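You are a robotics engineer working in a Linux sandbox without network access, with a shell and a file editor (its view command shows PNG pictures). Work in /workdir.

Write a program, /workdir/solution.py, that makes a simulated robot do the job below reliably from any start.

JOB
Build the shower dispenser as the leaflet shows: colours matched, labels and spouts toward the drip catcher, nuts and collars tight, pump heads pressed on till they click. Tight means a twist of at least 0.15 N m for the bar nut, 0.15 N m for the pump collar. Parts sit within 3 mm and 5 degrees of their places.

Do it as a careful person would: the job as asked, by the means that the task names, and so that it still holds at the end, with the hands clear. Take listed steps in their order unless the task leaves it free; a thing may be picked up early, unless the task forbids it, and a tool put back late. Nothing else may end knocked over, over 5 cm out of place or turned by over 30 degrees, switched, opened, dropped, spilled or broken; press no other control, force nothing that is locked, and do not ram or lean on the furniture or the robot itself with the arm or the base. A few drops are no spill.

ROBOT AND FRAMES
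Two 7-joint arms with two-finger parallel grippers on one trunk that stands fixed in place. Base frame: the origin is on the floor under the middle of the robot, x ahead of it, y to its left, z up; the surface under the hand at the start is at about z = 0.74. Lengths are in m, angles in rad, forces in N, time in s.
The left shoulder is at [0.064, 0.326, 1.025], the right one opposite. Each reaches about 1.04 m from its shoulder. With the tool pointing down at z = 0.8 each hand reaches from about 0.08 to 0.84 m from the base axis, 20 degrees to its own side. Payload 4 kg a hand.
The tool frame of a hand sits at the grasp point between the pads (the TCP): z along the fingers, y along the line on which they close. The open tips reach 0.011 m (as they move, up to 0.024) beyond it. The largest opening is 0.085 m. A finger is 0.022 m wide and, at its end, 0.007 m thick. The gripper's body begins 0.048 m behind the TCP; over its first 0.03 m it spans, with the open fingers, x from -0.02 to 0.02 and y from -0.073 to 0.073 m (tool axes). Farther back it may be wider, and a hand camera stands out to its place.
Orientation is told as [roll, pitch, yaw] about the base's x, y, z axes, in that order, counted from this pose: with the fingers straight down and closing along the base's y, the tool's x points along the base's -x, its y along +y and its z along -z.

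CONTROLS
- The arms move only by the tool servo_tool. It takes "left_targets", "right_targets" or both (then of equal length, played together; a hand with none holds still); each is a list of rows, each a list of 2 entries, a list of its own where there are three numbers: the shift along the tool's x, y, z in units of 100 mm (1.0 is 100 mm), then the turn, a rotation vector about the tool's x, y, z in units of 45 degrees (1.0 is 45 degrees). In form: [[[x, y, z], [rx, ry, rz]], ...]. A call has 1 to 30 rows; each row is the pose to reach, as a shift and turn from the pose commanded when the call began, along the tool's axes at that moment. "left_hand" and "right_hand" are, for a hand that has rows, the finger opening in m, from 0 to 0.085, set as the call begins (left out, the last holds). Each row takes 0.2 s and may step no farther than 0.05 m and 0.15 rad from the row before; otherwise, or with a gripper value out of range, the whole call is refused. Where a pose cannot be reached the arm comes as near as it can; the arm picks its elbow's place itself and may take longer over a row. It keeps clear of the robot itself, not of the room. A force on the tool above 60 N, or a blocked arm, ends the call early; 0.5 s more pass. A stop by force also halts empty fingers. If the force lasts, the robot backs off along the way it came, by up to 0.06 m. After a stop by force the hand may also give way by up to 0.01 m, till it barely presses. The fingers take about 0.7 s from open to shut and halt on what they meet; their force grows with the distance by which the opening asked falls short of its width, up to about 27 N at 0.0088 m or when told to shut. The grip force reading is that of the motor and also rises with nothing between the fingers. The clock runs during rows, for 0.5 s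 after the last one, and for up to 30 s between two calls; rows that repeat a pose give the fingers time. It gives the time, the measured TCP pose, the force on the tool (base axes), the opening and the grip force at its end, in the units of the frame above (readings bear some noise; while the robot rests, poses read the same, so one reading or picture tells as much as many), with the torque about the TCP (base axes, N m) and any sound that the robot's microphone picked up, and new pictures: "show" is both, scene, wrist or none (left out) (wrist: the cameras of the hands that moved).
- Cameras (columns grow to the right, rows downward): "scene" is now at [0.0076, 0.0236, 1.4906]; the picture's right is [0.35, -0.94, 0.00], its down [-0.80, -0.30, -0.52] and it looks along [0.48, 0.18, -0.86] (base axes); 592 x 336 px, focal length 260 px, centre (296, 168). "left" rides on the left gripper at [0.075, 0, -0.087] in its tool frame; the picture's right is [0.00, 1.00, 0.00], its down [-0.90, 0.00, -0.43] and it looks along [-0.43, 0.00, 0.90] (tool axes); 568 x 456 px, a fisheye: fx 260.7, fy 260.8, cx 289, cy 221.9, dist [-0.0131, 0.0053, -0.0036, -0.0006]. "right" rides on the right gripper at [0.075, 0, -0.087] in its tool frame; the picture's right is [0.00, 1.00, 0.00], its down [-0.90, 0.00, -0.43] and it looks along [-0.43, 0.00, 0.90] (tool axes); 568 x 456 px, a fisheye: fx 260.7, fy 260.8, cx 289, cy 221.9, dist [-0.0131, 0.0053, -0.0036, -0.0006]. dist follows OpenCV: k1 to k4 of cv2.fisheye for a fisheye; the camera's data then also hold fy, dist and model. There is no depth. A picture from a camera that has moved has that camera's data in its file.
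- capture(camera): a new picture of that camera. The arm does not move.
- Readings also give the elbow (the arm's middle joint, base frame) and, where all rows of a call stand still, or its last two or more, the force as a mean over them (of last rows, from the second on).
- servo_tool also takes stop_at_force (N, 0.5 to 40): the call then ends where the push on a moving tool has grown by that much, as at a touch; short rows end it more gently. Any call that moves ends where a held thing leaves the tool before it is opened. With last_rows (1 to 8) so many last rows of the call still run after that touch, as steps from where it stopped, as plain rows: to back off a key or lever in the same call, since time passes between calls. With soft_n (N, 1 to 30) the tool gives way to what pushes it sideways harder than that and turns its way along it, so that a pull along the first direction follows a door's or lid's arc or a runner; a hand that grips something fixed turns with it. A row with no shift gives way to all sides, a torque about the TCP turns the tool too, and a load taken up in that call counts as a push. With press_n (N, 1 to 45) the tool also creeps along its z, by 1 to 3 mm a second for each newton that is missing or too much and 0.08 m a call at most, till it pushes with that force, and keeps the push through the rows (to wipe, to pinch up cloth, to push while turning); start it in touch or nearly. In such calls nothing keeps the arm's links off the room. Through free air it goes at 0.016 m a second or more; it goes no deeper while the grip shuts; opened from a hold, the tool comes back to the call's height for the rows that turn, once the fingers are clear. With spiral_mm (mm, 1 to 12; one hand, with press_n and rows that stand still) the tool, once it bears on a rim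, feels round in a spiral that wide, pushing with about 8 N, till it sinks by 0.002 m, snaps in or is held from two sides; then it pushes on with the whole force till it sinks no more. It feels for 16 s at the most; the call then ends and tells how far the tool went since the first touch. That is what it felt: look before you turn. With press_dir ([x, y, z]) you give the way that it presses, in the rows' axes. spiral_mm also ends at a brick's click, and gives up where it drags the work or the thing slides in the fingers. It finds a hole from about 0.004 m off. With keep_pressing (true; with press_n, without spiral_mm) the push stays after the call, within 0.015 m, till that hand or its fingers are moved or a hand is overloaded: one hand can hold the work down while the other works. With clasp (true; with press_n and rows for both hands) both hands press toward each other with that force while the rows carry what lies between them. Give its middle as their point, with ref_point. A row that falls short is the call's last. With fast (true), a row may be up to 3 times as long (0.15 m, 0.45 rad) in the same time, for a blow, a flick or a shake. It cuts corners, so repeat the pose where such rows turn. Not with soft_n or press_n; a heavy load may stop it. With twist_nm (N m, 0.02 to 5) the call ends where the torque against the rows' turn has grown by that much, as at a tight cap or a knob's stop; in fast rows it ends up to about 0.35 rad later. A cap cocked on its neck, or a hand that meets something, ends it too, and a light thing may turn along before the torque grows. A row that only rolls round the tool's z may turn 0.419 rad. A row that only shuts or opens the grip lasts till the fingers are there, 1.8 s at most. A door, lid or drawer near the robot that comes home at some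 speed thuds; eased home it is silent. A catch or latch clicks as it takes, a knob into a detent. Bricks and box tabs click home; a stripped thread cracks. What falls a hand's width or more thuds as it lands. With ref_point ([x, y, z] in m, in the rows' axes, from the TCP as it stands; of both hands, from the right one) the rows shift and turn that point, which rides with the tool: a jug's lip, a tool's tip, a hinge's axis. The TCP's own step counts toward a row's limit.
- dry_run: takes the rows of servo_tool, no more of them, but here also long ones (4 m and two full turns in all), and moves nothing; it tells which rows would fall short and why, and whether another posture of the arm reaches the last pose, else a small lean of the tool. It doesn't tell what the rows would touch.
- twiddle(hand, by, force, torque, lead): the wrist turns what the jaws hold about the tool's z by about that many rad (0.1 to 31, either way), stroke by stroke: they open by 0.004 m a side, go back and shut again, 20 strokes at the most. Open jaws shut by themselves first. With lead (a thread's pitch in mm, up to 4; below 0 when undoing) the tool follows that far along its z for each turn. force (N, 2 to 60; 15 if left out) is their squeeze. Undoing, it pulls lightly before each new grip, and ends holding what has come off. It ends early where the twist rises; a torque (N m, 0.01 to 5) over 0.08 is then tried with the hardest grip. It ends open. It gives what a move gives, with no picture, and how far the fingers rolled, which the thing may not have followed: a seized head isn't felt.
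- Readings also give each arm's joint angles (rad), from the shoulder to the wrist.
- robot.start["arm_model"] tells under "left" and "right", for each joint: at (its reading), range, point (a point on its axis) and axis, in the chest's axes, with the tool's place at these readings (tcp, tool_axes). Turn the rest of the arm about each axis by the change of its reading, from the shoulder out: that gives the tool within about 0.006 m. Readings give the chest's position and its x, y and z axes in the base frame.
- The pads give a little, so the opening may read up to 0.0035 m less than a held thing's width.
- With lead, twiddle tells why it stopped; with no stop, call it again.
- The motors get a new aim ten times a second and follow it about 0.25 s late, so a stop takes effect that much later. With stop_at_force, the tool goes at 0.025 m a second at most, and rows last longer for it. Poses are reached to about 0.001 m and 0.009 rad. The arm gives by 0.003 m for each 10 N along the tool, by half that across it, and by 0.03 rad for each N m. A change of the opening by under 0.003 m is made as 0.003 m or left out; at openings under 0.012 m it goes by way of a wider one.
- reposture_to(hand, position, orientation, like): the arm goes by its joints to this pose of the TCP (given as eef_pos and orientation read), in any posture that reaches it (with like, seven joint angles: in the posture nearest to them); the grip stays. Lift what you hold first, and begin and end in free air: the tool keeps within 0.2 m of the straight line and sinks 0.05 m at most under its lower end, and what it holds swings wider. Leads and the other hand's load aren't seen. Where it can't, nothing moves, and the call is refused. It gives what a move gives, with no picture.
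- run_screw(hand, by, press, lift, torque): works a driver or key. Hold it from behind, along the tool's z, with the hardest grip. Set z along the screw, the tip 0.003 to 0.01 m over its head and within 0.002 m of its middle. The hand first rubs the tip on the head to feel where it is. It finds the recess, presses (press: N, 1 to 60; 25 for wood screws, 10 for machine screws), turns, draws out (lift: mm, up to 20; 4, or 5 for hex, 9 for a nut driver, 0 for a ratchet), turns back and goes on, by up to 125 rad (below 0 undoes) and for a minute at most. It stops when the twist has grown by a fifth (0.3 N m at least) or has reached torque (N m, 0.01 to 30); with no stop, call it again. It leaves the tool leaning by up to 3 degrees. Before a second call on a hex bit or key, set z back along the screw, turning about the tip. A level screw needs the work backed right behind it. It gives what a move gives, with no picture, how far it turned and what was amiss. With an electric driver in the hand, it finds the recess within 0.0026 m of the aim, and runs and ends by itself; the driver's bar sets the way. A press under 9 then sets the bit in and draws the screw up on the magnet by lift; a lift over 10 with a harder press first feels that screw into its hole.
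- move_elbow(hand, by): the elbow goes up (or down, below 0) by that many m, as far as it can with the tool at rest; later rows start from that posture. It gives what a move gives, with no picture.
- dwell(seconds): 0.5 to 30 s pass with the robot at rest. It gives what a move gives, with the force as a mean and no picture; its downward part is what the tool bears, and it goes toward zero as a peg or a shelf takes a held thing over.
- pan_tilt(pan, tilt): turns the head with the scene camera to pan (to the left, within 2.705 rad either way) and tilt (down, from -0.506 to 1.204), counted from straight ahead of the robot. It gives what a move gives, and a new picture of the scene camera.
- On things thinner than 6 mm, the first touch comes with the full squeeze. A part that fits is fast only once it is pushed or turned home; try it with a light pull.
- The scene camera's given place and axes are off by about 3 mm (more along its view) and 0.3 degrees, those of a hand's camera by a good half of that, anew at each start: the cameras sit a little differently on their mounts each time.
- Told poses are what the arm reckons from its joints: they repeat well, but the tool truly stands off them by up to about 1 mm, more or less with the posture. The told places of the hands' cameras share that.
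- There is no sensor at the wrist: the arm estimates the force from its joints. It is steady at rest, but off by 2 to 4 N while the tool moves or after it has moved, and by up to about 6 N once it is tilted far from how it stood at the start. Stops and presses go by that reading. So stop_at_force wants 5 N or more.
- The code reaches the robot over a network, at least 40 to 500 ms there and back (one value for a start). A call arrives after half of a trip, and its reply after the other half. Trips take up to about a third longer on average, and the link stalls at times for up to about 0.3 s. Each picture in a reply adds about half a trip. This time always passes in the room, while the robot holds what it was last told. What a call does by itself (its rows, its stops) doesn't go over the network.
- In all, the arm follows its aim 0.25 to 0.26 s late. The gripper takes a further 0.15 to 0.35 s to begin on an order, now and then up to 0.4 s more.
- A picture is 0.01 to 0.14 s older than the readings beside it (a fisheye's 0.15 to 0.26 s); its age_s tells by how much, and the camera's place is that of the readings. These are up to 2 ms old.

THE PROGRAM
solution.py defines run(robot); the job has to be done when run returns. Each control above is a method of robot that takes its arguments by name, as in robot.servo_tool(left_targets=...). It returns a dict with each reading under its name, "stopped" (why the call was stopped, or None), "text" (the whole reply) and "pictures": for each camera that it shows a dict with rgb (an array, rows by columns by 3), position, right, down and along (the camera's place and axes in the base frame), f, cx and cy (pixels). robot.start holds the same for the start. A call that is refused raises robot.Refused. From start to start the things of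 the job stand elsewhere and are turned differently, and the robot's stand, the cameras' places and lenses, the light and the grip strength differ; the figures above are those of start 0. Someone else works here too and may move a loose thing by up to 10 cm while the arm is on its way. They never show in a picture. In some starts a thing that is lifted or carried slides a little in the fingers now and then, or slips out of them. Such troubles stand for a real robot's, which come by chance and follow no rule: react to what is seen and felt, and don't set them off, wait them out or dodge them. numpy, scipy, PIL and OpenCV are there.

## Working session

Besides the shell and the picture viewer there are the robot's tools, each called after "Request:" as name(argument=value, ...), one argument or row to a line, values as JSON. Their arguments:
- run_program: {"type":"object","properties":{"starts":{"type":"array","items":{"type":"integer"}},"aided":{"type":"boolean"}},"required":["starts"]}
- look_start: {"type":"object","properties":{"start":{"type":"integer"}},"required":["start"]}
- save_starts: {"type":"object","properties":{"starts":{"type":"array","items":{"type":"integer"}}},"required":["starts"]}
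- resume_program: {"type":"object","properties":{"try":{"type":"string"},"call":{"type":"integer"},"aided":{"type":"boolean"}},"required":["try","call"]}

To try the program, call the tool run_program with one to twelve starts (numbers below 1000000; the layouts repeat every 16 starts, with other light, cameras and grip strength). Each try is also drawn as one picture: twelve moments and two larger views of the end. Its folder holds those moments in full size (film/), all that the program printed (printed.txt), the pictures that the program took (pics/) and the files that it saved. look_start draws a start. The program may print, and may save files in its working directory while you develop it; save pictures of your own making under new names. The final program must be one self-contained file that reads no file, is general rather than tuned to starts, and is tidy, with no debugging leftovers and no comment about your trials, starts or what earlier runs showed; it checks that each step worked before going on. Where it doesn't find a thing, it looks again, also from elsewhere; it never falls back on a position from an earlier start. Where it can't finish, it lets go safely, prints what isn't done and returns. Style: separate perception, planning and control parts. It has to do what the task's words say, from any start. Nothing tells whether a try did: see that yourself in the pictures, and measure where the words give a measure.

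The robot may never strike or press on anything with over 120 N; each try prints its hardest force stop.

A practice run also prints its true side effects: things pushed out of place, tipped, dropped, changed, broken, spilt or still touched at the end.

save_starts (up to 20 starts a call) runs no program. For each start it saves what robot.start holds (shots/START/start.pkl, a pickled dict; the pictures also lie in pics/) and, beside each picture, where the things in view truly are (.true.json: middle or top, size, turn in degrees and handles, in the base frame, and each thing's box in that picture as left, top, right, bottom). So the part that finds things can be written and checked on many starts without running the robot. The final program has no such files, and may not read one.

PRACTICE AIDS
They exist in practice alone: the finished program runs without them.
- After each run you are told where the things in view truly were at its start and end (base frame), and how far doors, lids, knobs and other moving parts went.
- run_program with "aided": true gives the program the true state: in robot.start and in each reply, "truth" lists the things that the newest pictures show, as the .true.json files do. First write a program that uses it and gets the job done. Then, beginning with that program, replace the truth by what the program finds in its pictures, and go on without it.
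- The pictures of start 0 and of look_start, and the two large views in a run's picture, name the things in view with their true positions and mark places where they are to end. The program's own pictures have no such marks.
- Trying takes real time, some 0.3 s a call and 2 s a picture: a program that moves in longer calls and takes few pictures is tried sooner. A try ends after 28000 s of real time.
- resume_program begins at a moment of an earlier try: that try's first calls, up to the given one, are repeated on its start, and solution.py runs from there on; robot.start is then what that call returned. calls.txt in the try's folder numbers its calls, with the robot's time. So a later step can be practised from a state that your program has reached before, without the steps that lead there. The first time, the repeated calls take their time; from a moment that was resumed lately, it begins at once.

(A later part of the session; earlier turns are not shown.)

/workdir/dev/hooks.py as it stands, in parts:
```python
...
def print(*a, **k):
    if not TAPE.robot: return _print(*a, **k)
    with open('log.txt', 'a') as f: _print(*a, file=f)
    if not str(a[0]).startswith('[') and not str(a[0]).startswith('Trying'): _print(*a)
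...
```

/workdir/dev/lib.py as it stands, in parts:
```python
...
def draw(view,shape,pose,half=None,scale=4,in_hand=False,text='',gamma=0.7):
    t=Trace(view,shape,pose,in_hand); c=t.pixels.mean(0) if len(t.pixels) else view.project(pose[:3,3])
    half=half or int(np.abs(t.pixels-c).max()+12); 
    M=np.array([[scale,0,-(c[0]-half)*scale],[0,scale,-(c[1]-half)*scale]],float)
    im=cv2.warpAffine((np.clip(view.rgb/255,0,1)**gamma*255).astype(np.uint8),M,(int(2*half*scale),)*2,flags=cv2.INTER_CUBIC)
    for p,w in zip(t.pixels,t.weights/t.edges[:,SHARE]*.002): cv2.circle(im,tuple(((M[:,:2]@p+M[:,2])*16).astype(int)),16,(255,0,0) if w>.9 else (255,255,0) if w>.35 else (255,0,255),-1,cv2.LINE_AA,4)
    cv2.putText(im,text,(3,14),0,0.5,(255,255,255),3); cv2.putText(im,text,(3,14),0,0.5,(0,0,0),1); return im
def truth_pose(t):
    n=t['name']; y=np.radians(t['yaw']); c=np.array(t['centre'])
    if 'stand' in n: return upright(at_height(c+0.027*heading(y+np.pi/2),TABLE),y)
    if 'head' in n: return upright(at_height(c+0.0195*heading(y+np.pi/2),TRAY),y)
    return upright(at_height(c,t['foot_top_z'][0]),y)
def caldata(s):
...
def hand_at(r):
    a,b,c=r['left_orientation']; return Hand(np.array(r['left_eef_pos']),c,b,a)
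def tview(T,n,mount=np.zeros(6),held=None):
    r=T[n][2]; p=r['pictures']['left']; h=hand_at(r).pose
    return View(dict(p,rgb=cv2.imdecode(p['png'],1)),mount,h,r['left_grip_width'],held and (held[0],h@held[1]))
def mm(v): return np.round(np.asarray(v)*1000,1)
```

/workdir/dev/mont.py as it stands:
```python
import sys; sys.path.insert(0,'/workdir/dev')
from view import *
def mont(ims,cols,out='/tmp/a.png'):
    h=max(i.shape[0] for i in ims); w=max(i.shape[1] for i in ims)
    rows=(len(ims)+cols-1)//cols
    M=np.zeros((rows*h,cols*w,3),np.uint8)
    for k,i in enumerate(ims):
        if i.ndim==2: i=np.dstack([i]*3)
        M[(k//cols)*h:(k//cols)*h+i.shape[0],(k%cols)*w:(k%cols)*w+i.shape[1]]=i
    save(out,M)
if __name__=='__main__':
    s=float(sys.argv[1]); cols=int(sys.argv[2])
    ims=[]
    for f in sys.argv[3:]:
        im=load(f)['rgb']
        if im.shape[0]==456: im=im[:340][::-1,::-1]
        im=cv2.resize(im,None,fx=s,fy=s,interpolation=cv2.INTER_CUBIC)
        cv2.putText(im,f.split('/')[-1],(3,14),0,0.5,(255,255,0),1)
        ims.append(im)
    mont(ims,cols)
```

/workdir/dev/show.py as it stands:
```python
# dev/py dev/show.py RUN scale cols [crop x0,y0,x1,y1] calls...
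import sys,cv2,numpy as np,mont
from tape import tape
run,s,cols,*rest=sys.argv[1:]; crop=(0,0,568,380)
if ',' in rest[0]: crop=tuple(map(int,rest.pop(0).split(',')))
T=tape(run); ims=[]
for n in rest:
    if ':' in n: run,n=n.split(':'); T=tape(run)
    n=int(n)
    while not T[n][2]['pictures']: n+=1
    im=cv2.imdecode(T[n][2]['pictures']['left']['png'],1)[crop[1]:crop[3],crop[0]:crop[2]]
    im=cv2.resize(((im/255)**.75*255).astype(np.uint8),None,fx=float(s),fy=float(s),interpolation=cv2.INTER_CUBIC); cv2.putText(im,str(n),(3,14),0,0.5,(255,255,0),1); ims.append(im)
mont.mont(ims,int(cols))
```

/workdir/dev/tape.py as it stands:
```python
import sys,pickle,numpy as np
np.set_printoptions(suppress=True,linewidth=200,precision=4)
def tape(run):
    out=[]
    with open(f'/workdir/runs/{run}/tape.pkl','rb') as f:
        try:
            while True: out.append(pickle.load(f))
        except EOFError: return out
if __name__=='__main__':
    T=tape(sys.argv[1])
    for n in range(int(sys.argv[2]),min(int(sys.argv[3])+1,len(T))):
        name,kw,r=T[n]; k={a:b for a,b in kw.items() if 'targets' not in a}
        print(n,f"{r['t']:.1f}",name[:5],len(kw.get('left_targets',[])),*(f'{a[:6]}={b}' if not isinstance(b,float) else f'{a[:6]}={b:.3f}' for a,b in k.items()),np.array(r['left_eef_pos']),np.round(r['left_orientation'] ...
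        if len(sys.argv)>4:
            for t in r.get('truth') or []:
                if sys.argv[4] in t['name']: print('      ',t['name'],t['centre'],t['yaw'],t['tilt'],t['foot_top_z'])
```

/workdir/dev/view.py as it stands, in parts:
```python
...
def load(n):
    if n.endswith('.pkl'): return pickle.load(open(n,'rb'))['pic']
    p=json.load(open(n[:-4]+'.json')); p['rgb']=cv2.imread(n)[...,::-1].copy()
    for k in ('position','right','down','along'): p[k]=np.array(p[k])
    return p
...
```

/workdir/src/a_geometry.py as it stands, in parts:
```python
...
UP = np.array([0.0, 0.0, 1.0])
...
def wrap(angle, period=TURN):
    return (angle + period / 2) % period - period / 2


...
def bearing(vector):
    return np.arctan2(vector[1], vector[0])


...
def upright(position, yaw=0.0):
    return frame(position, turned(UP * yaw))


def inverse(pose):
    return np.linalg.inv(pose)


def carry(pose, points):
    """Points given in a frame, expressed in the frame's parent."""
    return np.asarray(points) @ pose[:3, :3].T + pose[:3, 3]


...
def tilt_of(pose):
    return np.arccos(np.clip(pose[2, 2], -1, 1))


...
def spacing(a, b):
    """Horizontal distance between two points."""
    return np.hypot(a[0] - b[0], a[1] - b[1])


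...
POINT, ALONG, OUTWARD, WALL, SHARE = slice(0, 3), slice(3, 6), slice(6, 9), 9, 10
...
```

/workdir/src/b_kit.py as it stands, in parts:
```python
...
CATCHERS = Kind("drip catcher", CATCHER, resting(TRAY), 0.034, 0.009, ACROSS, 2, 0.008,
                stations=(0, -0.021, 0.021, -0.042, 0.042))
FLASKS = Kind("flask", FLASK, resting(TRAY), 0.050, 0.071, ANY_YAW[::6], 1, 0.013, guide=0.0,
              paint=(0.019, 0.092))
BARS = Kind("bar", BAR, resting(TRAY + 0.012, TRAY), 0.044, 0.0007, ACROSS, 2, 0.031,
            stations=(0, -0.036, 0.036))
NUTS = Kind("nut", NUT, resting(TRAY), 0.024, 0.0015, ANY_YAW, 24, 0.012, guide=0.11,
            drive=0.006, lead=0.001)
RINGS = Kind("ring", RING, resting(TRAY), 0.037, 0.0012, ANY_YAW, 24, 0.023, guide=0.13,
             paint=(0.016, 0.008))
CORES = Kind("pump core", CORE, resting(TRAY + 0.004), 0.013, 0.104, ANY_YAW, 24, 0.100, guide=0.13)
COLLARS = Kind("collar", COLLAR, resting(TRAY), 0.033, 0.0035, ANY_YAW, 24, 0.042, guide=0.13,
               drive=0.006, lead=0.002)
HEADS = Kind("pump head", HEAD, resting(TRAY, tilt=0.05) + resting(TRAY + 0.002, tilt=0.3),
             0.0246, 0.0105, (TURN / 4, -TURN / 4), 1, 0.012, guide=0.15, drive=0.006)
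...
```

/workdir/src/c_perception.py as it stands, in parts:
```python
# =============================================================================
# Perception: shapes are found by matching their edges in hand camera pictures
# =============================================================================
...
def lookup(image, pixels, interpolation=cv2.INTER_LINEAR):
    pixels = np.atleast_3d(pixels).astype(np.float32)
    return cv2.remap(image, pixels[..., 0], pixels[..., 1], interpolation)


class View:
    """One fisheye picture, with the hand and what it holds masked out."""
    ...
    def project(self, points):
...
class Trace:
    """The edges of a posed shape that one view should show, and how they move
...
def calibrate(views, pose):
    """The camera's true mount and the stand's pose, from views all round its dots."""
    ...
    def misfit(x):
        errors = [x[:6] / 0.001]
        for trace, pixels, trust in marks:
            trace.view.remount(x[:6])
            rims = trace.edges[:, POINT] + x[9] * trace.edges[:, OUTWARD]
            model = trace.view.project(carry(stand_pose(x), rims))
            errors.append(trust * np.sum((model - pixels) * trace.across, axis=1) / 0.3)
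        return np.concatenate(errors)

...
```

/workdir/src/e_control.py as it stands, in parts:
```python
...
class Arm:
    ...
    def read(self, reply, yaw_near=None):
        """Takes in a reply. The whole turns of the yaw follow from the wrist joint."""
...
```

```bash
cd /workdir; sed -n '/left pump core/,$p' runs/022_start33/log.txt | cut -c1-150 | sed 's/  */ /g'
```

```text
[246 1011s] STEP left pump core cpu 62
Trying again: the pump core has moved.
[248 1018s] STEP left pump core cpu 64
Trying again: the pump core has moved.
[250 1024s] STEP left pump core cpu 66
[252 1029s] at [0.5451 0.0714 0.744 ] yaw 90 tilt 0 free z 0.7425 score 0.66
[255 1036s] picked w 0.0137 yaw-mid -0.03 pitch -0.00 dev [ 0.3 -1.2 2. ]
[259 1044s] in hand 0.42 seen 0.26 [ 0.6 -0.6 0. ] [0. 0. 0.1]
[259 1044s] in hand 0.44 seen 0.26 [-0.2 -0.7 1.1] [0. 0.5 0.1]
[259 1044s] seat [0.3943 0.3268 0.7758] guide [-0.8 0.3 0. ] [ 0 score 0.58 seen 0.75 stand yaw -23.0
[262 1055s] inserted left -0.0 dev [ 0.2 -0.7 -0. ] F [-0.8 0.9 2.5] pitch -0.00
[267 1064s] measured [0.2 0.9 0.2] [0. 0. 0.] score 0.70
[267 1064s] STEP middle pump core cpu 70
[269 1071s] at [0.5449 0.0028 0.744 ] yaw 90 tilt 0 free z 0.7437 score 0.68
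[272 1077s] picked w 0.0137 yaw-mid 0.06 pitch 0.00 dev [ 0.2 -0.6 1.9]
[278 1088s] in hand 0.51 seen 0.26 [ 0.1 -0.4 0.1] [-0. -0.3 -0. ]
[278 1088s] in hand 0.58 seen 0.27 [-3. -0.6 4.2] [0. 1.3 0.2]
[278 1088s] seat [0.4606 0.299 0.7758] guide [-1. 0.5 0. ] [ 0 score 0.74 seen 0.74 stand yaw -23.1
[282 1101s] inserted left 0.1 dev [ 0.3 -0.3 0.1] F [-0.8 0.7 2.5] pitch 0.00
[285 1106s] measured [-0.1 0.9 0.4] [ 0. 0. -0.] score 0.68
[285 1106s] STEP right pump core cpu 73
[289 1116s] at [ 0.5453 -0.0665 0.744 ] yaw 90 tilt 0 free z 0.7431 score 0.65
[292 1122s] picked w 0.0131 yaw-mid -0.10 pitch 0.00 dev [ 0.4 -0.3 1.8]
[298 1133s] in hand 0.55 seen 0.24 [ 0.3 -0.3 0.1] [-0. -0.2 0. ]
[298 1133s] in hand 0.69 seen 0.26 [-4.4 -0.6 6.6] [-0. 2.6 0.3]
[298 1133s] seat [0.5276 0.2702 0.7758] guide [-0.6 0.5 0. ] [0. score 0.68 seen 0.74 stand yaw -23.1
[301 1145s] inserted left -1.2 dev [-0.8 0.2 -1.2] F [-3. 1.5 1.9] pitch -0.05
[304 1151s] measured [-0.6 -0.4 1.1] [ 0. 0. -0.] score 0.71
[304 1151s] STEP left collar cpu 76
[310 1171s] at [0.3804 0.0447 0.74 ] yaw 0 tilt 0 free z 0.7395 score 0.89
[313 1176s] picked w 0.0325 yaw-mid -0.58 pitch 0.00 dev [-0.1 -0.7 0.4]
[318 1186s] in hand 0.71 seen 0.61 [ 1.6 -1. 0.1] [0. 0.3 0.1]
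[318 1186s] in hand 0.71 seen 0.61 [ 1.5 -1. 0.1] [0. 0.3 0.1]
[318 1186s] seat [0.3951 0.3272 0.8688] guide [0.2 0.9 0. ] [ 0. score 0.68 seen 0.51 stand yaw -23.0
[321 1192s] inserted left -0.1 dev [ 0.3 -0.3 -0.1] F [-1.9 -0.2 2. ] pitch -0.00
[326 1200s] measured [-0.2 -0.1 -0.5] [0. 0. 0.] score 0.75
[330 1274s] twiddle (16.755, False) [0.3948 0.3247 0.8913]
[331 1301s] ~ twiddle None the twist at the wrist rose to the torque asked for
[331 1301s] twiddle (2.094, True) [0.3945 0.3255 0.8917]
[333 1304s] measured [-0.1 -0.6 -1. ] [ 0. 0. -0.] score 0.73
[333 1304s] STEP middle collar cpu 82
[340 1325s] at [0.3905 0.0978 0.74 ] yaw 0 tilt 0 free z 0.7401 score 0.94
[343 1330s] picked w 0.0319 yaw-mid 0.09 pitch 0.00 dev [0.2 0.1 0.6]
[347 1340s] in hand 0.51 seen 0.62 [ 0.1 -0.9 0.1] [-0. 0.2 0. ]
[347 1340s] in hand 0.51 seen 0.61 [-0.1 -0.9 0.4] [-0. 0.3 0. ]
[347 1340s] seat [0.4616 0.2993 0.8688] guide [0.2 1.2 0. ] [ 0. score 0.66 seen 0.51 stand yaw -22.9
[350 1347s] inserted left -0.2 dev [-0.4 -0.3 -0.2] F [-1.4 -1.2 1.4] pitch 0.00
[353 1352s] measured [ 0.4 0.1 -0.2] [0. 0. 0.] score 0.74
[357 1426s] twiddle (16.406, False) [0.4604 0.2981 0.892 ]
[358 1452s] ~ twiddle None the twist at the wrist rose to the torque asked for
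[358 1452s] twiddle (2.513, True) [0.4607 0.2972 0.892 ]
[360 1456s] measured [-0.3 -0.9 -0.3] [0. 0. 0.] score 0.70
[360 1456s] STEP right collar cpu 87
[367 1475s] at [ 0.3917 -0.0338 0.74 ] yaw 0 tilt 0 free z 0.7399 score 0.94
[370 1481s] picked w 0.0329 yaw-mid 0.57 pitch 0.00 dev [0.2 0.3 0.5]
[374 1489s] in hand 0.58 seen 0.62 [-0.8 -1. 0.2] [0. 0.6 0. ]
[374 1489s] in hand 0.59 seen 0.63 [-1.2 -1. 0.8] [0. 0.3 0. ]
[374 1489s] seat [0.5266 0.2693 0.8688] guide [-0.7 -0.7 -0. ] [0. score 0.68 seen 0.51 stand yaw -23.0
[377 1496s] inserted left -0.6 dev [ 0.2 -0.3 -0.6] F [-1.7 0.6 1.5] pitch -0.01
[380 1502s] measured [-0.2 -0.9 -0.5] [ 0. 0. -0.] score 0.75
[383 1572s] twiddle (16.232, False) [0.5259 0.269 0.8919]
[384 1600s] ~ twiddle None the twist at the wrist rose to the torque asked for
[384 1600s] twiddle (2.618, True) [0.5264 0.2698 0.8925]
[386 1603s] measured [-0.3 -0.4 -0.7] [0. 0. 0.] score 0.77
[386 1603s] STEP left pump head cpu 90
[393 1624s] at [ 0.4803 -0.0004 0.74 ] yaw -89 tilt 7 free z 0.7396 score 0.72
[396 1629s] picked w 0.0249 yaw-mid 0.69 pitch 0.12 dev [-0.2 -0.3 0. ]
[401 1639s] in hand 0.71 seen 0.79 [ 1.9 -0.3 0.4] [-0. 0.2 1.7]
[401 1639s] in hand 0.77 seen 0.79 [-2. -0.3 5.6] [-0. -5.3 1.8]
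[401 1639s] seat [0.3953 0.3261 0.8988] guide [0.3 0.6 0. ] [0. 0. score 0.46 seen 1.00 stand yaw -22.9
[404 1644s] inserted left 0.3 dev [0.3 0.5 0.3] F [-1.9 1.2 4.9] pitch 0.00
[411 1657s] measured [ 0.5 -0.4 3.8] [ 0. 0. -0.2] score 0.78
[411 1657s] STEP middle pump head cpu 94
[415 1672s] at [ 0.4807 -0.0643 0.74 ] yaw -89 tilt 6 free z 0.7398 score 0.73
[418 1678s] picked w 0.0249 yaw-mid 0.78 pitch 0.11 dev [0.4 0. 0.1]
[423 1687s] in hand 0.76 seen 0.78 [ 2.4 -0.1 0.3] [0. 0.5 1.6]
[423 1687s] in hand 0.84 seen 0.80 [-2.5 0.1 6.9] [ 0. -6.6 2.1]
[423 1687s] seat [0.4609 0.2973 0.8988] guide [ 0. -0. 0.] [ 0. score 0.41 seen 1.00 stand yaw -23.0
[427 1709s] ~spiral [0.0001, -0.0006, 0.0]
[428 1710s] inserted left 5.5 dev [ 0.2 -1.2 5.5] F [-1.5 0.6 1.2] pitch -0.01
Trying again: the pump head doesn't go onto its seat.
[428 1710s] STEP middle pump head cpu 96
[434 1720s] in hand 0.79 seen 0.77 [-0.3 -0.1 0.2] [0. 0.4 0.5]
[434 1720s] in hand 0.83 seen 0.80 [-4.9 -0. 5.8] [ 0. -5.3 0.8]
[434 1720s] seat [0.4608 0.2979 0.8988] guide [ 0. -0. 0.] [ 0. score 0.38 seen 1.00 stand yaw -23.0
[438 1741s] ~spiral [0.0017, 0.0, -0.0041]
[439 1742s] inserted left -2.7 dev [ 2.3 0.5 -2.7] F [-5.3 4. 5.8] pitch -0.02
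[440 1744s] ~ servo_tool snap None
[445 1754s] measured [-0.6 0.4 -0.7] [ 0. 0. -1.1] score 0.76
[445 1754s] STEP right pump head cpu 98
[449 1769s] at [0.4784 0.0669 0.74 ] yaw -89 tilt 7 free z 0.7400 score 0.73
[452 1774s] picked w 0.0253 yaw-mid 0.58 pitch 0.11 dev [ 0.3 -0.4 -0.1]
[457 1784s] in hand 0.78 seen 0.78 [ 1.8 -0.3 0.4] [-0. 1. 1.1]
[457 1784s] in hand 0.81 seen 0.80 [-3. -0.4 6.4] [-0. -4.4 1.1]
[457 1784s] seat [0.527 0.2695 0.8988] guide [-0. 0. 0.] [ 0. score 0.32 seen 1.00 stand yaw -23.1
[459 1787s] inserted left 1.3 dev [0. 0.2 1.3] F [-1.8 0.7 5.6] pitch -0.02
[466 1800s] measured [ 0.6 -1.7 4.1] [0. 0. 0.1] score 0.78
[467 1802s] END cpu 100
```

```bash
cd /workdir; cat >> dev/lib.py <<'E'
def notes(run):
    out=[]
    with open(f'/workdir/runs/{run}/notes.pkl','rb') as f:
        try:
            while True: out.append(pickle.load(f))
        except EOFError: return out
KINDS={k.name:k for k in (CATCHERS,FLASKS,BARS,NUTS,RINGS,CORES,COLLARS,HEADS)}
E
cat > /tmp/t10.py <<'E'
from lib import *
import mont
run=sys.argv[1]; T=tape(run); ims=[]; seen=set()
for tag,n,k in notes(run):
    if (tag,k['kind']) in seen or k['kind'] not in sys.argv[2].split(','): continue
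    seen.add((tag,k['kind'])); v=tview(T,n,k['mount']); kind=KINDS[k['kind']]
    ims.append(cv2.resize(draw(v,kind.shape,v.hand_pose@k['in_tool'],in_hand=True,scale=6,text=f'{tag} {n}'),(500,500),interpolation=cv2.INTER_AREA))
mont.mont(ims,4)
E
dev/py /tmp/t10.py 022_start39 "flask,nut,ring,pump core,collar,pump head"
```

```text
(no output)
```

View /tmp/a.png

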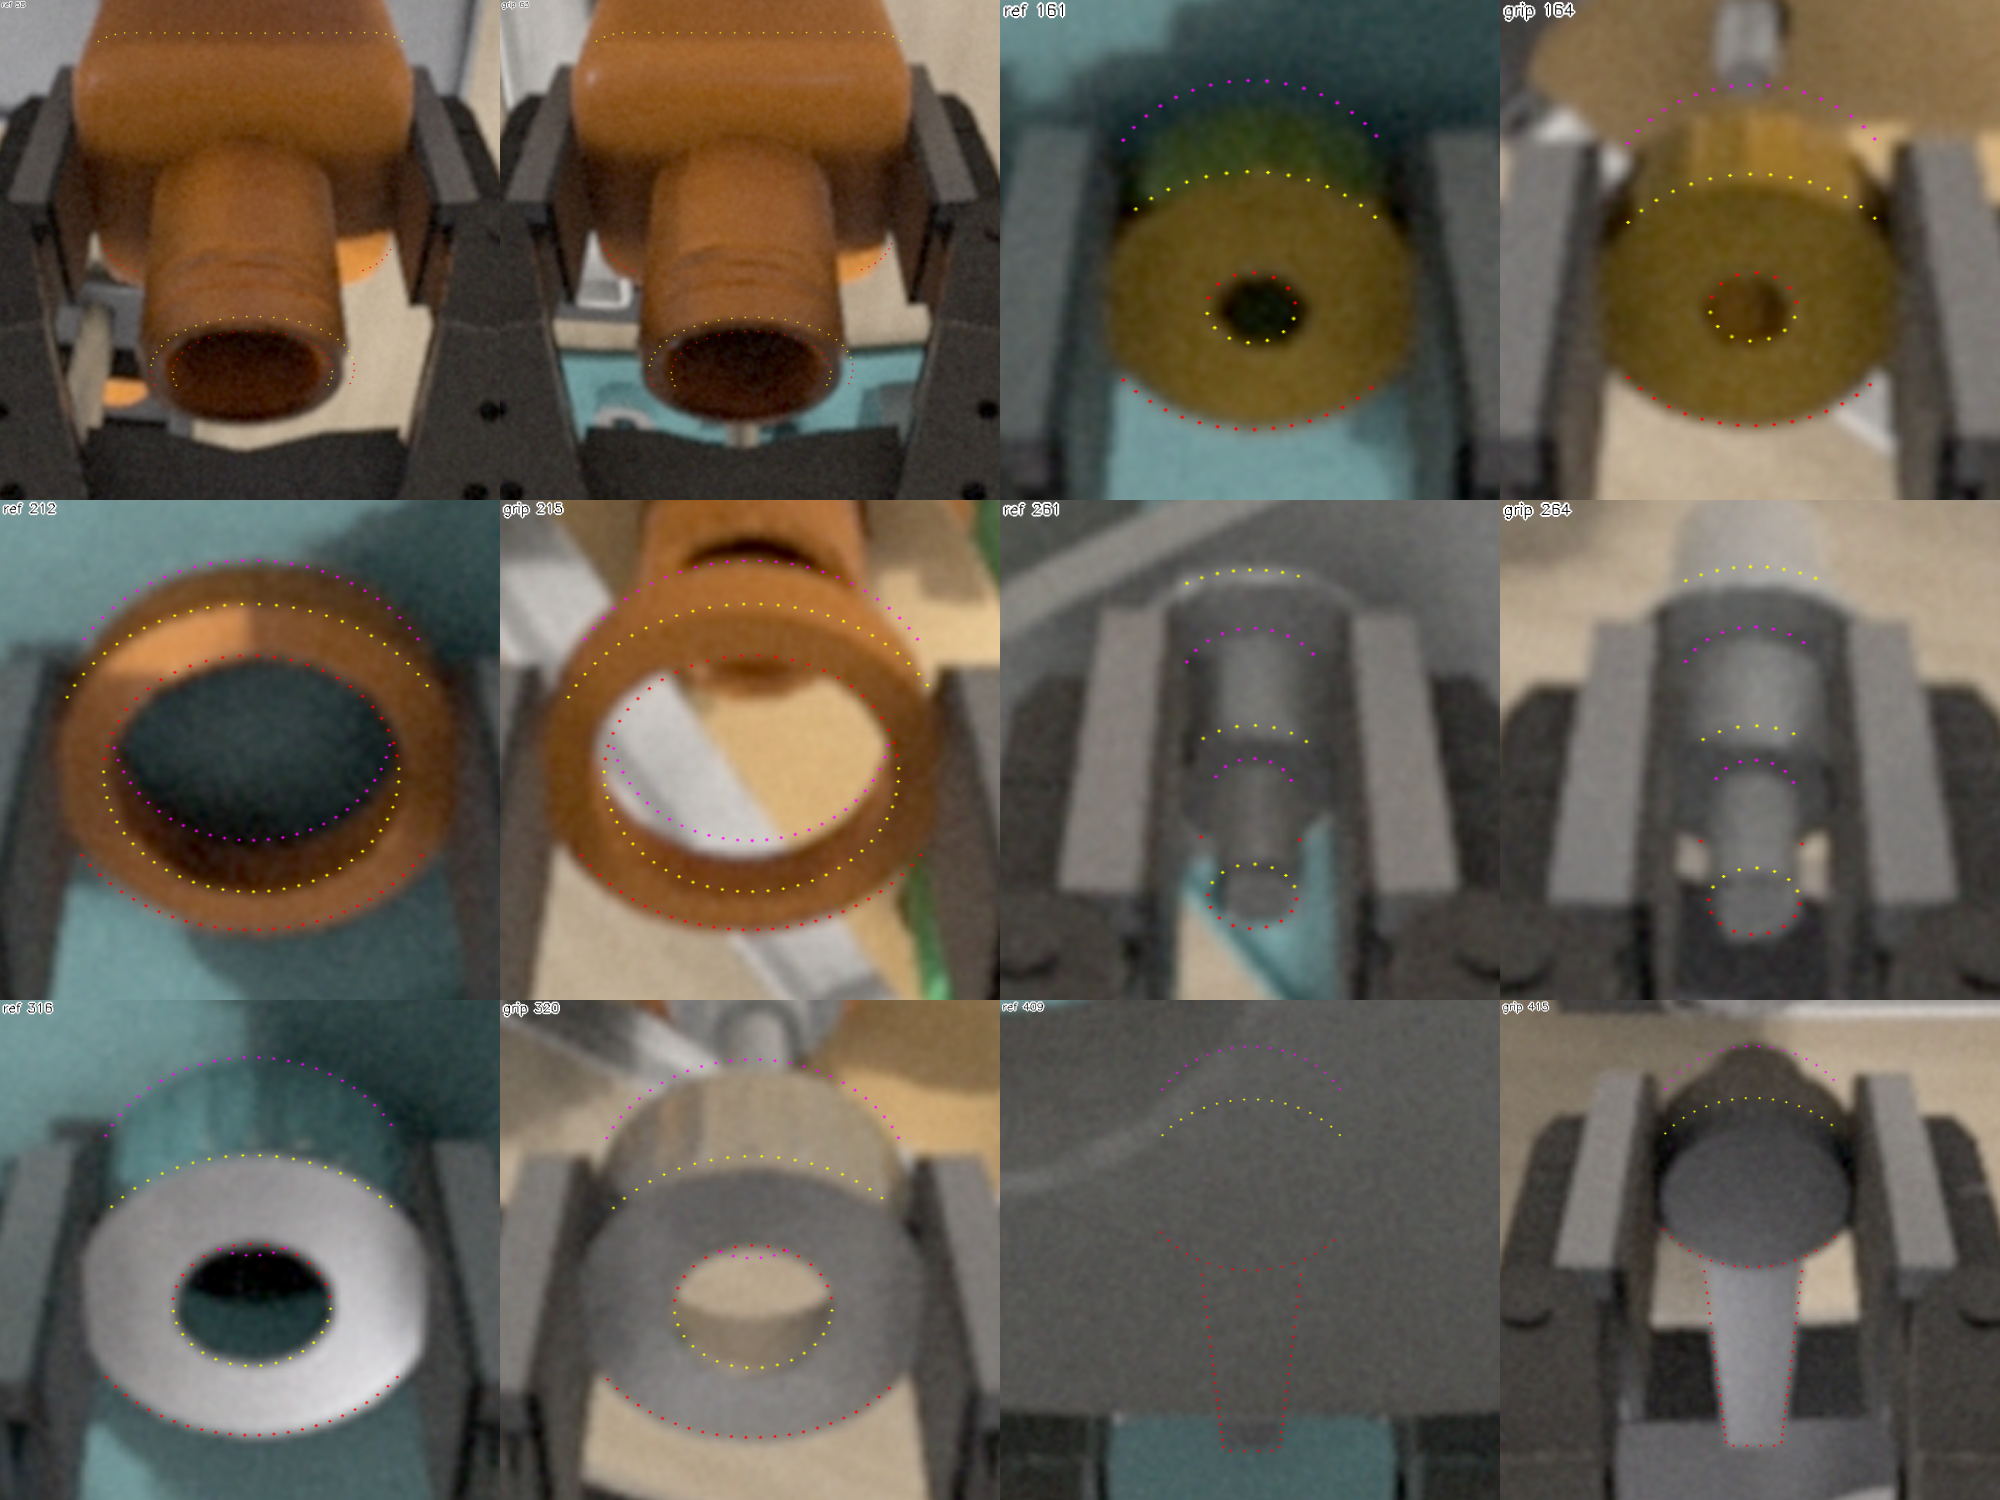

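```bash
cd /workdir; cat > /tmp/t11.py <<'E'
from lib import *
CEN={'pump head':(0,-0.0195,0.0118),'pump core':(0,0,0.0645)}
for run in sys.argv[1:]:
    T=tape(run); print('==',run); ref=None; out=[]
    for tag,n,k in notes(run):
        kind=KINDS[k['kind']]
        if tag=='ref': ref=k['in_tool']; first=True
        elif not first: continue
        h=hand_at(T[n][2]).pose; pose=h@ref; c=carry(pose,CEN.get(kind.name,(0,0,kind.shape.top/2)))
        ts=[t for t in T[n][2]['truth'] if kind.name.split()[-1] in t['name'].split()[-1]]
        t=min(ts,key=lambda t:np.linalg.norm(c-t['centre']),default=None)
        if t is None or np.linalg.norm(c-t['centre'])>.03: 
            if tag=='ref': d0=None
            else: first=False
            continue
        d=h[:3,:3].T@(t['centre']-c)
        if tag=='ref': d0=d; t0=t['tilt']
        else:
            first=False; e=d-(d0 if d0 is not None else 0)
            out.append(f"{kind.name.split()[-1]}{n} {mm(e).round().astype(int)} t{t['tilt']}/{np.degrees(tilt_of(pose)):.0f}".replace('  ',' '))
    print('; '.join(out))
E
dev/py /tmp/t11.py 022_start{32,33,34,35,37,38,39,40}
```

```text
== 022_start32
catcher38 [ 0 -1 0] t0/0; flask59 [1 0 0] t0/0; flask81 [0 1 0] t0/0
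== 022_start33
catcher39 [0 0 0] t0/0; flask64 [ 1 -1 0] t0/0; flask97 [ 1 -1 0] t0/0; flask120 [0 0 0] t0/0; bar140 [0 0 0] t0/0; nut157 [1 0 0] t0/0; nut182 [0 0 0] t0/0; ring206 [1 1 0] t0/0; ring223 [0 0 0] t0/0; ring241 [0 0 0] t0/0; core259 [0 0 1] t1/0; core278 [-1 -1 0] t0/0; core298 [0 0 0] t0/0; collar347 [0 0 0] t0/0; head457 [0 0 0] t3/0
== 022_start34
catcher38 [-1 -1 0] t0/0; flask59 [0 0 0] t0/0; flask83 [0 1 0] t0/0
== 022_start35
catcher38 [0 1 0] t0/0; flask61 [ 1 1 -1] t0/0; flask100 [0 0 0] t0/0
== 022_start37
catcher38 [0 0 0] t0/0; flask59 [0 0 0] t0/0; flask91 [0 1 0] t0/0; flask123 [0 0 0] t0/0; bar142 [0 0 0] t0/0; nut159 [ 0 0 -1] t0/0; nut194 [0 0 0] t0/0; ring219 [1 0 0] t0/0; ring236 [0 0 0] t0/0; ring254 [-1 -1 0] t0/0; core271 [ 0 0 -1] t0/0; core288 [-1 0 0] t0/0; core308 [0 1 0] t1/0; collar333 [0 0 0] t0/0; head451 [ 0 -1 -1] t4/0
== 022_start38
catcher39 [1 1 0] t0/0; flask64 [-2 0 0] t0/0; flask106 [-1 1 0] t0/0; flask130 [-1 1 0] t0/0; bar170 [0 1 0] t0/0; nut188 [0 0 0] t0/0; nut213 [0 0 0] t1/0; ring238 [0 0 0] t0/0; ring256 [0 0 1] t0/0; ring273 [ 0 0 -1] t0/0; core289 [ 0 -1 0] t0/0; core310 [ 0 -1 1] t1/0; core329 [-1 -1 -1] t0/0; collar352 [-1 -1 0] t0/0
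== 022_start39
catcher39 [0 1 0] t0/0; flask63 [0 0 0] t0/0; flask87 [0 0 0] t0/0; flask121 [0 0 0] t0/0; bar140 [ 1 -1 0] t0/0; nut164 [0 0 0] t0/0; nut189 [0 1 1] t1/0; ring215 [ 0 -1 0] t0/0; ring232 [0 0 0] t0/0; ring249 [0 0 0] t0/0; core264 [ 0 -1 0] t0/0; core282 [0 0 1] t0/0; core299 [0 0 0] t1/0; collar320 [0 0 0] t0/0; head415 [0 0 0] t1/0
== 022_start40
catcher38 [ 0 -1 4] t4/0; flask62 [0 0 0] t0/0; flask95 [0 0 0] t0/0; flask137 [-1 0 0] t0/0; bar166 [1 0 0] t0/0; nut186 [0 0 0] t0/0; nut211 [ 0 0 -1] t0/0; ring236 [ 0 -1 0] t0/0; ring253 [ 0 0 -5] t0/0
```

```bash
cd /workdir; python3 dev/tape.py 022_start40 246 258 "ring" | grep -v "0.748\]" | cut -c1-170; grep -A8 "STEP green ring" runs/022_start40/log.txt | head -12 | cut -c1-150; dev/py dev/show.py 022_start40 3 4 200,200,380,360 250 252 253 262; python3 dev/tape.py 022_start35 76 82 "conditioner" | cut -c1-200
```

```text
246 1049.7 servo 3 show=wrist [ 0.2794 -0.1777  0.7873] [0.   2.09] w 0.0488 F [1.2 1.3 2.3]  
       marker ring [0.468, 0.19, 0.861] -66.0 0 [0.857, 0.865]
247 1050.7 servo 1 [ 0.2795 -0.1777  0.7872] [0.   2.09] w 0.0488 F [1.3 1.8 2. ]  
       marker ring [0.468, 0.19, 0.861] -66.0 0 [0.857, 0.865]
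248 1052.3 servo 5 stop_a=6.000 [ 0.2793 -0.1783  0.768 ] [-0.    2.09] w 0.0488 F [1.5 0.7 1.9]  
       marker ring [0.468, 0.19, 0.861] -66.0 0 [0.857, 0.865]
249 1054.5 servo 5 left_h=0.000 [ 0.2793 -0.1783  0.7682] [0.   2.09] w 0.0356 F [1.6 0.8 2.1]  
       marker ring [0.468, 0.19, 0.861] -66.0 0 [0.857, 0.865]
250 1055.5 servo 2 show=wrist [ 0.2793 -0.1783  0.7682] [0.   2.09] w 0.0356 F [1.5 0.9 2. ]  
       marker ring [0.468, 0.19, 0.861] -66.0 0 [0.857, 0.865]
251 1057.7 servo 4 [ 0.2794 -0.1781  0.915 ] [-0.    2.09] w 0.0356 F [ 2.8  0.5 -0.3]  
       marker ring [0.468, 0.19, 0.861] -66.0 0 [0.857, 0.865]
       marker ring [0.279, -0.178, 0.895] -90.0 0 [0.891, 0.899]
252 1060.9 servo 13 show=wrist [0.3351 0.2188 0.9136] [0.   2.54] w 0.0356 F [ 0.8 -1.3  1.1]  
       marker ring [0.468, 0.19, 0.861] -66.0 0 [0.857, 0.865]
       marker ring [0.335, 0.219, 0.898] -64.0 0 [0.894, 0.902]
253 1062.6 servo 4 show=wrist [0.3973 0.1768 0.9263] [0.   2.54] w 0.0356 F [-0.5  1.8 -0.4]  
       marker ring [0.468, 0.19, 0.861] -66.0 0 [0.857, 0.865]
       marker ring [0.397, 0.177, 0.911] -64.0 0 [0.906, 0.915]
254 1063.7 servo 1 [0.3982 0.1765 0.9031] [0.03 2.54] w 0.0356 F [ 2.4 -0.4  1.4]  
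       marker ring [0.468, 0.19, 0.861] -66.0 0 [0.857, 0.865]
       marker ring [0.398, 0.176, 0.888] -64.0 2 [0.883, 0.892]
255 1066.7 servo 11 stop_a=6.000 [0.3984 0.1764 0.8807] [0.03 2.54] w 0.0356 F [2.3 1.1 2.1]  row 11 : the force on the tool changed by as muc
       marker ring [0.468, 0.19, 0.861] -66.0 0 [0.857, 0.865]
       marker ring [0.398, 0.176, 0.865] -64.0 2 [0.86, 0.87]
256 1068.0 servo 2 stop_a=6.000 [0.3985 0.1764 0.8807] [0.03 2.54] w 0.0356 F [2.7 1.2 1.3]  row 2 : the force on the tool changed by as much
       marker ring [0.468, 0.19, 0.861] -66.0 0 [0.857, 0.865]
       marker ring [0.399, 0.176, 0.865] -64.0 2 [0.86, 0.87]
257 1085.3 servo 2 press_=8 spiral=2.500 press_=[np.float64(-0.025727551455244087), np.float64(8.673617379884035e-19), np.float64(0.9996689917648329)] [0.4001 0.1747 0.88
       marker ring [0.468, 0.19, 0.861] -66.0 0 [0.857, 0.865]
       marker ring [0.4, 0.175, 0.865] -65.0 1 [0.86, 0.87]
258 1086.5 servo 2 stop_a=6.000 [0.3999 0.1748 0.8806] [0.02 2.54] w 0.0356 F [1.8 0.7 1.6]  row 2 : the force on the tool changed by as much
       marker ring [0.468, 0.19, 0.861] -66.0 0 [0.857, 0.865]
       marker ring [0.4, 0.175, 0.865] -65.0 1 [0.86, 0.87]
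[241 1035s] STEP green ring cpu 60
[246 1050s]    at [ 0.2797 -0.1784  0.744 ] yaw 0 tilt 0 free z 0.7417 score 0.77
[249 1054s]    picked w 0.0356 yaw-mid 0.12 pitch 0.00 dev [-0.4  0.1  0.1]
[253 1063s]    in hand 0.71 seen 0.67 [-1.5  0.6 -0.6] [ 0.  -1.5  0. ]
[253 1063s]    in hand 0.71 seen 0.67 [-0.6  0.6 -2. ] [ 0.  -0.4  0. ]
[253 1063s]    seat [0.3971 0.1764 0.8538] guide [ 0.1 -0.1 -0. ] [ 0 score 0.69 seen 0.74 stand yaw -169.2
[257 1085s]    ~spiral [0.0015, -0.0017, 0.0]
[258 1086s]    inserted left 3.2 dev [ 1.8 -1.6  3.2] F [1.8 0.7 1.6] pitch 0.02
Trying again: the ring doesn't go onto its seat.
[258 1086s] STEP green ring cpu 63
[261 1091s]    in hand 0.63 seen 0.67 [-0.5 -0.3 -0.2] [-0.  -0.2  0. ]
[261 1091s]    in hand 0.63 seen 0.67 [ 0.3 -0.4 -1.3] [-0.   0.8  0.1]
76 223.2 servo 18 stop_a=6.000 [0.5045 0.6044 0.8323] [ 0.   -1.57] w 0.062 F [-1.6  0.   0.5]  
       conditioner flask [0.505, 0.605, 0.808] -90.0 0 [0.744, 0.872]
77 225.2 servo 5 left_h=0.000 [0.5044 0.6043 0.8324] [ 0.   -1.57] w 0.0502 F [-1.8  0.   0.9]  
       conditioner flask [0.504, 0.605, 0.808] -91.0 0 [0.744, 0.872]
78 226.1 servo 2 show=wrist [0.5043 0.6043 0.8324] [ 0.   -1.57] w 0.0502 F [-1.8  0.1  0.8]  
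       conditioner flask [0.504, 0.605, 0.808] -91.0 0 [0.744, 0.872]
79 228.1 servo 4 [0.5047 0.6047 0.9829] [ 0.   -1.57] w 0.0502 F [-0.7  0.6 -0.5]  
       conditioner flask [0.505, 0.605, 0.959] -91.0 0 [0.895, 1.023]
80 229.3 servo 20 [0.5019 0.5668 0.983 ] [ 0.   -2.04] w 0.0337 F [-1.5  0.3 -1.3] thud row 4 : the held thing left the tool; the comman
       conditioner flask [0.504, 0.588, 0.808] -104.0 0 [0.744, 0.872]
81 231.2 servo 5 left_h=0.062 [0.4359 0.5318 0.9133] [-0.   -2.66] w 0.0627 F [-0.1 -0.3  0.2]  
       conditioner flask [0.504, 0.588, 0.808] -104.0 0 [0.744, 0.872]
82 232.2 servo 2 stop_a=6.000 [0.4364 0.5323 0.908 ] [-0.   -2.65] w 0.0627 F [-0.7 -0.5  0.1]  
       conditioner flask [0.504, 0.588, 0.808] -104.0 0 [0.744, 0.872]
```

View /tmp/a.png

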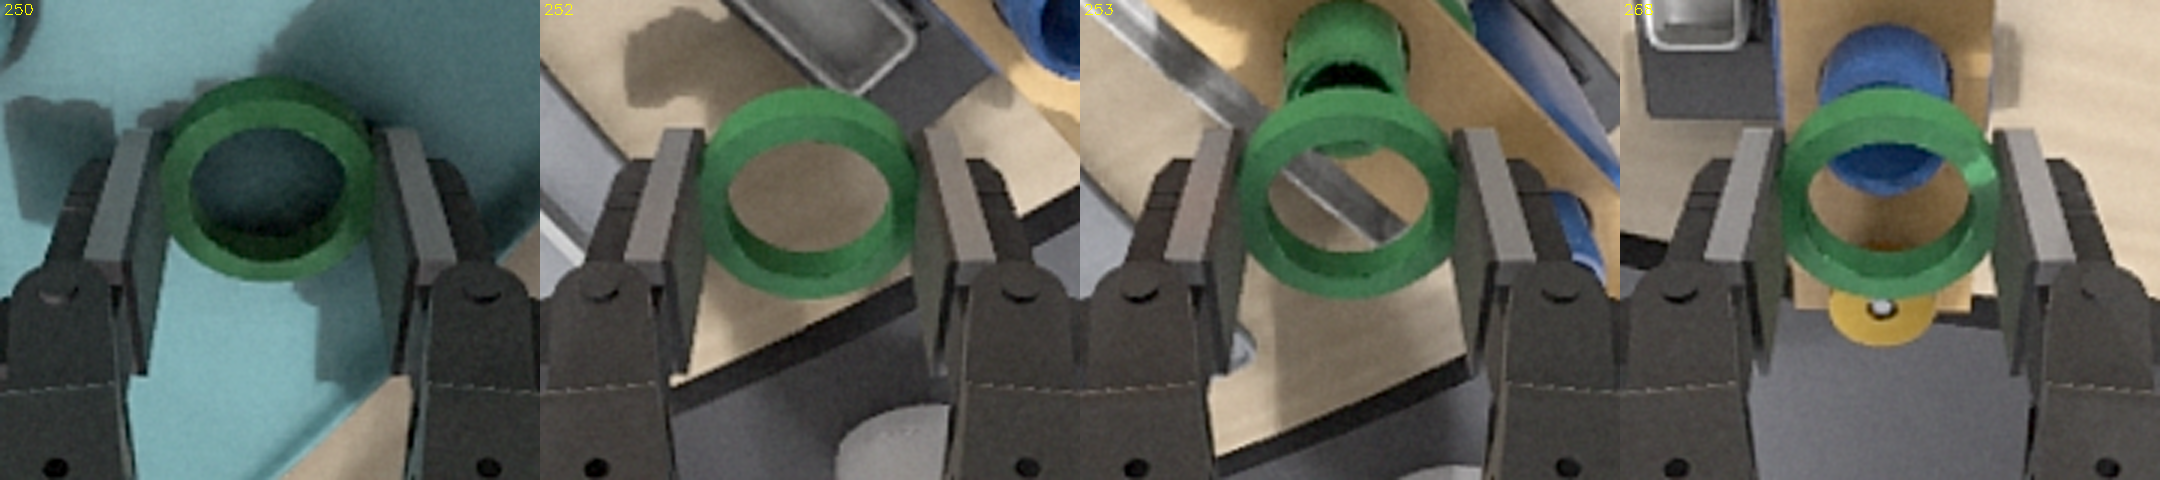

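```bash
cd /workdir; cat > /tmp/t12.py <<'E'
from lib import *
out=[]
for s in (32,33,34,35,37,38,39,40):
    run=f'022_start{s}'; T=tape(run); N=notes(run)
    log=open(f'runs/{run}/log.txt').read().split('\n')[0]; last=int(log[1:log.index(' ')])
    pics=[n for n in range(1,last+1) if T[n][2]['pictures']][10:]
    st=[truth_pose(t) for t in T[0][2]['truth'] if 'stand' in t['name']][0]
    m,p=calibrate([tview(T,n) for n in pics],st); print(s,len(pics),mm(m),mm(p[:3,3]-st[:3,3]))
    for tag,n,k in N:
        kind=KINDS[k['kind']]; h=hand_at(T[n][2]).pose
        if tag=='ref':
            pose=h@k['in_tool']; first=True; z=kind.rests[0][2,3]
            t=min((t for t in T[n][2]['truth'] if kind.name.split()[-1] in t['name'].split()[-1]),key=lambda t:spacing(pose[:3,3],t['centre']),default=None)
            if kind is FLASKS or (kind is not HEADS and t and spacing(pose[:3,3],t['centre'])<.01): z=t['foot_top_z'][0]
            pose[2,3]=z; it=inverse(h)@pose
        elif not first: continue
        else: first=False
        r=T[n][2]; out.append(dict(s=s,n=n,tag=tag,kind=kind.name,in_tool=it,mount=m,pic=r['pictures']['left'],h=h,w=r['left_grip_width']))
pickle.dump(out,open('dev/inhand.pkl','wb')); print(len(out))
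E
sed -i 's|errors = \[x\[:6\] / 0.001\]|errors = [x[:6] / 0.003]|' src/c_perception.py; dev/py /tmp/t12.py
```

```text
32 10 [-0.4  0.3  0.5 -1.9  1.  -3. ] [-0.2 -0.2  0. ]
33 10 [-1.2  1.1 -3.7 -2.3  2.1 -0.1] [0.  0.8 0. ]
34 10 [ 1.  -1.5 -0.9 -5.2 -2.7 -2.6] [ 0.3 -1.1  0. ]
35 10 [ 0.5  0.4 -5.5 -1.6  2.   0.6] [ 0.2 -0.7  0. ]
37 10 [-0.7  1.3 -2.  -3.5  1.2  4.6] [ 0.5 -0.9  0. ]
38 10 [-0.   0.9 -5.1 -4.8  7.3 -3.2] [ 1.3 -0.   0. ]
39 10 [-0.2 -1.7  0.3 -3.9  1.   1.3] [-0.9 -0.1  0. ]
40 10 [-0.5  1.8 -3.  -1.3  3.5 -0.8] [-0.9 -0.3  0. ]
185
```

```bash
cd /workdir; cat > /tmp/t13.py <<'E'
from lib import *
import mont
D=pickle.load(open('dev/inhand.pkl','rb')); ims=[]
def vw(d): return View(dict(d['pic'],rgb=cv2.imdecode(d['pic']['png'],1)),d['mount'],d['h'],d['w'])
for name,kind in KINDS.items():
    if kind in (CATCHERS,BARS): continue
    acc=0; cnt=0; base=None
    for d in D:
        if d['kind']!=name or (d['s']==40 and d['n']==253): continue
        v=vw(d); pose=d['h']@d['in_tool']
        ang=bearing((inverse(pose)@v.hand_pose)[:3,0]); 
        if kind is HEADS:
            if abs(wrap(ang-np.pi/2))>.3 or d['tag']=='ref': continue
        else: pose=pose@upright((0,0,0),ang)
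        eye=carry(inverse(pose),v.eye)
        if base is None: base=eye; print(name,eye)
        if np.linalg.norm(eye-base)>.012: continue
        # plane through the part's axis centre, facing the base eye
        c=np.array([0,0,{FLASKS:.08,CORES:.11}.get(kind,kind.shape.top/2)]); a=(c-base)/np.linalg.norm(c-base); r=np.cross(UP,a); r/=-np.linalg.norm(r); dn=np.cross(a,r)
        H={FLASKS:.07,HEADS:.04}.get(kind,.024); g=np.linspace(-H,H,640); X,Y=np.meshgrid(g,g); P=c+X[...,None]*r+Y[...,None]*dn
        if np.linalg.norm(eye-base)>.006: continue
        im=lookup(v.edges,v.project(carry(pose,P)),cv2.INTER_CUBIC); acc=acc+np.hypot(im[...,0],im[...,1]); cnt+=1
        if cnt==1: keep=(v,pose,c,a,r,dn,H,eye)
    v,pose,c,a,r,dn,H,eye=keep; im=cv2.cvtColor(np.clip(acc/cnt*330,0,255).astype(np.uint8),cv2.COLOR_GRAY2RGB); t=Trace(v,kind.shape,pose,True)
    for p,w in zip(t.edges[:,POINT],t.weights):
        ray=p-eye; q=eye+ray*((c-eye)@a)/(ray@a)-c; cv2.circle(im,(int((q@r/H+1)*319.5*16),int((q@dn/H+1)*319.5*16)),24,(255,0,0),-1,cv2.LINE_AA,4)
    cv2.putText(im,f'{name} {cnt} {640/2/H/1000:.1f}px/mm',(3,20),0,.6,(255,255,0),1); ims.append(im)
mont.mont(ims,3)
E
sed -i 's/{FLASKS:.08,CORES:.11}.get(kind,/{"flask":.08,"pump core":.11}.get(name,/; s/{FLASKS:.07,HEADS:.04}.get(kind,/{"flask":.07,"pump head":.04}.get(name,/' /tmp/t13.py; dev/py /tmp/t13.py
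```

```text
flask [0.0746 0.0008 0.1783]
nut [0.0751 0.0019 0.1147]
ring [0.0755 0.001  0.1134]
pump core [0.0764 0.0019 0.2171]
collar [0.0758 0.0017 0.1137]
pump head [-0.0013  0.0758  0.1216]
```

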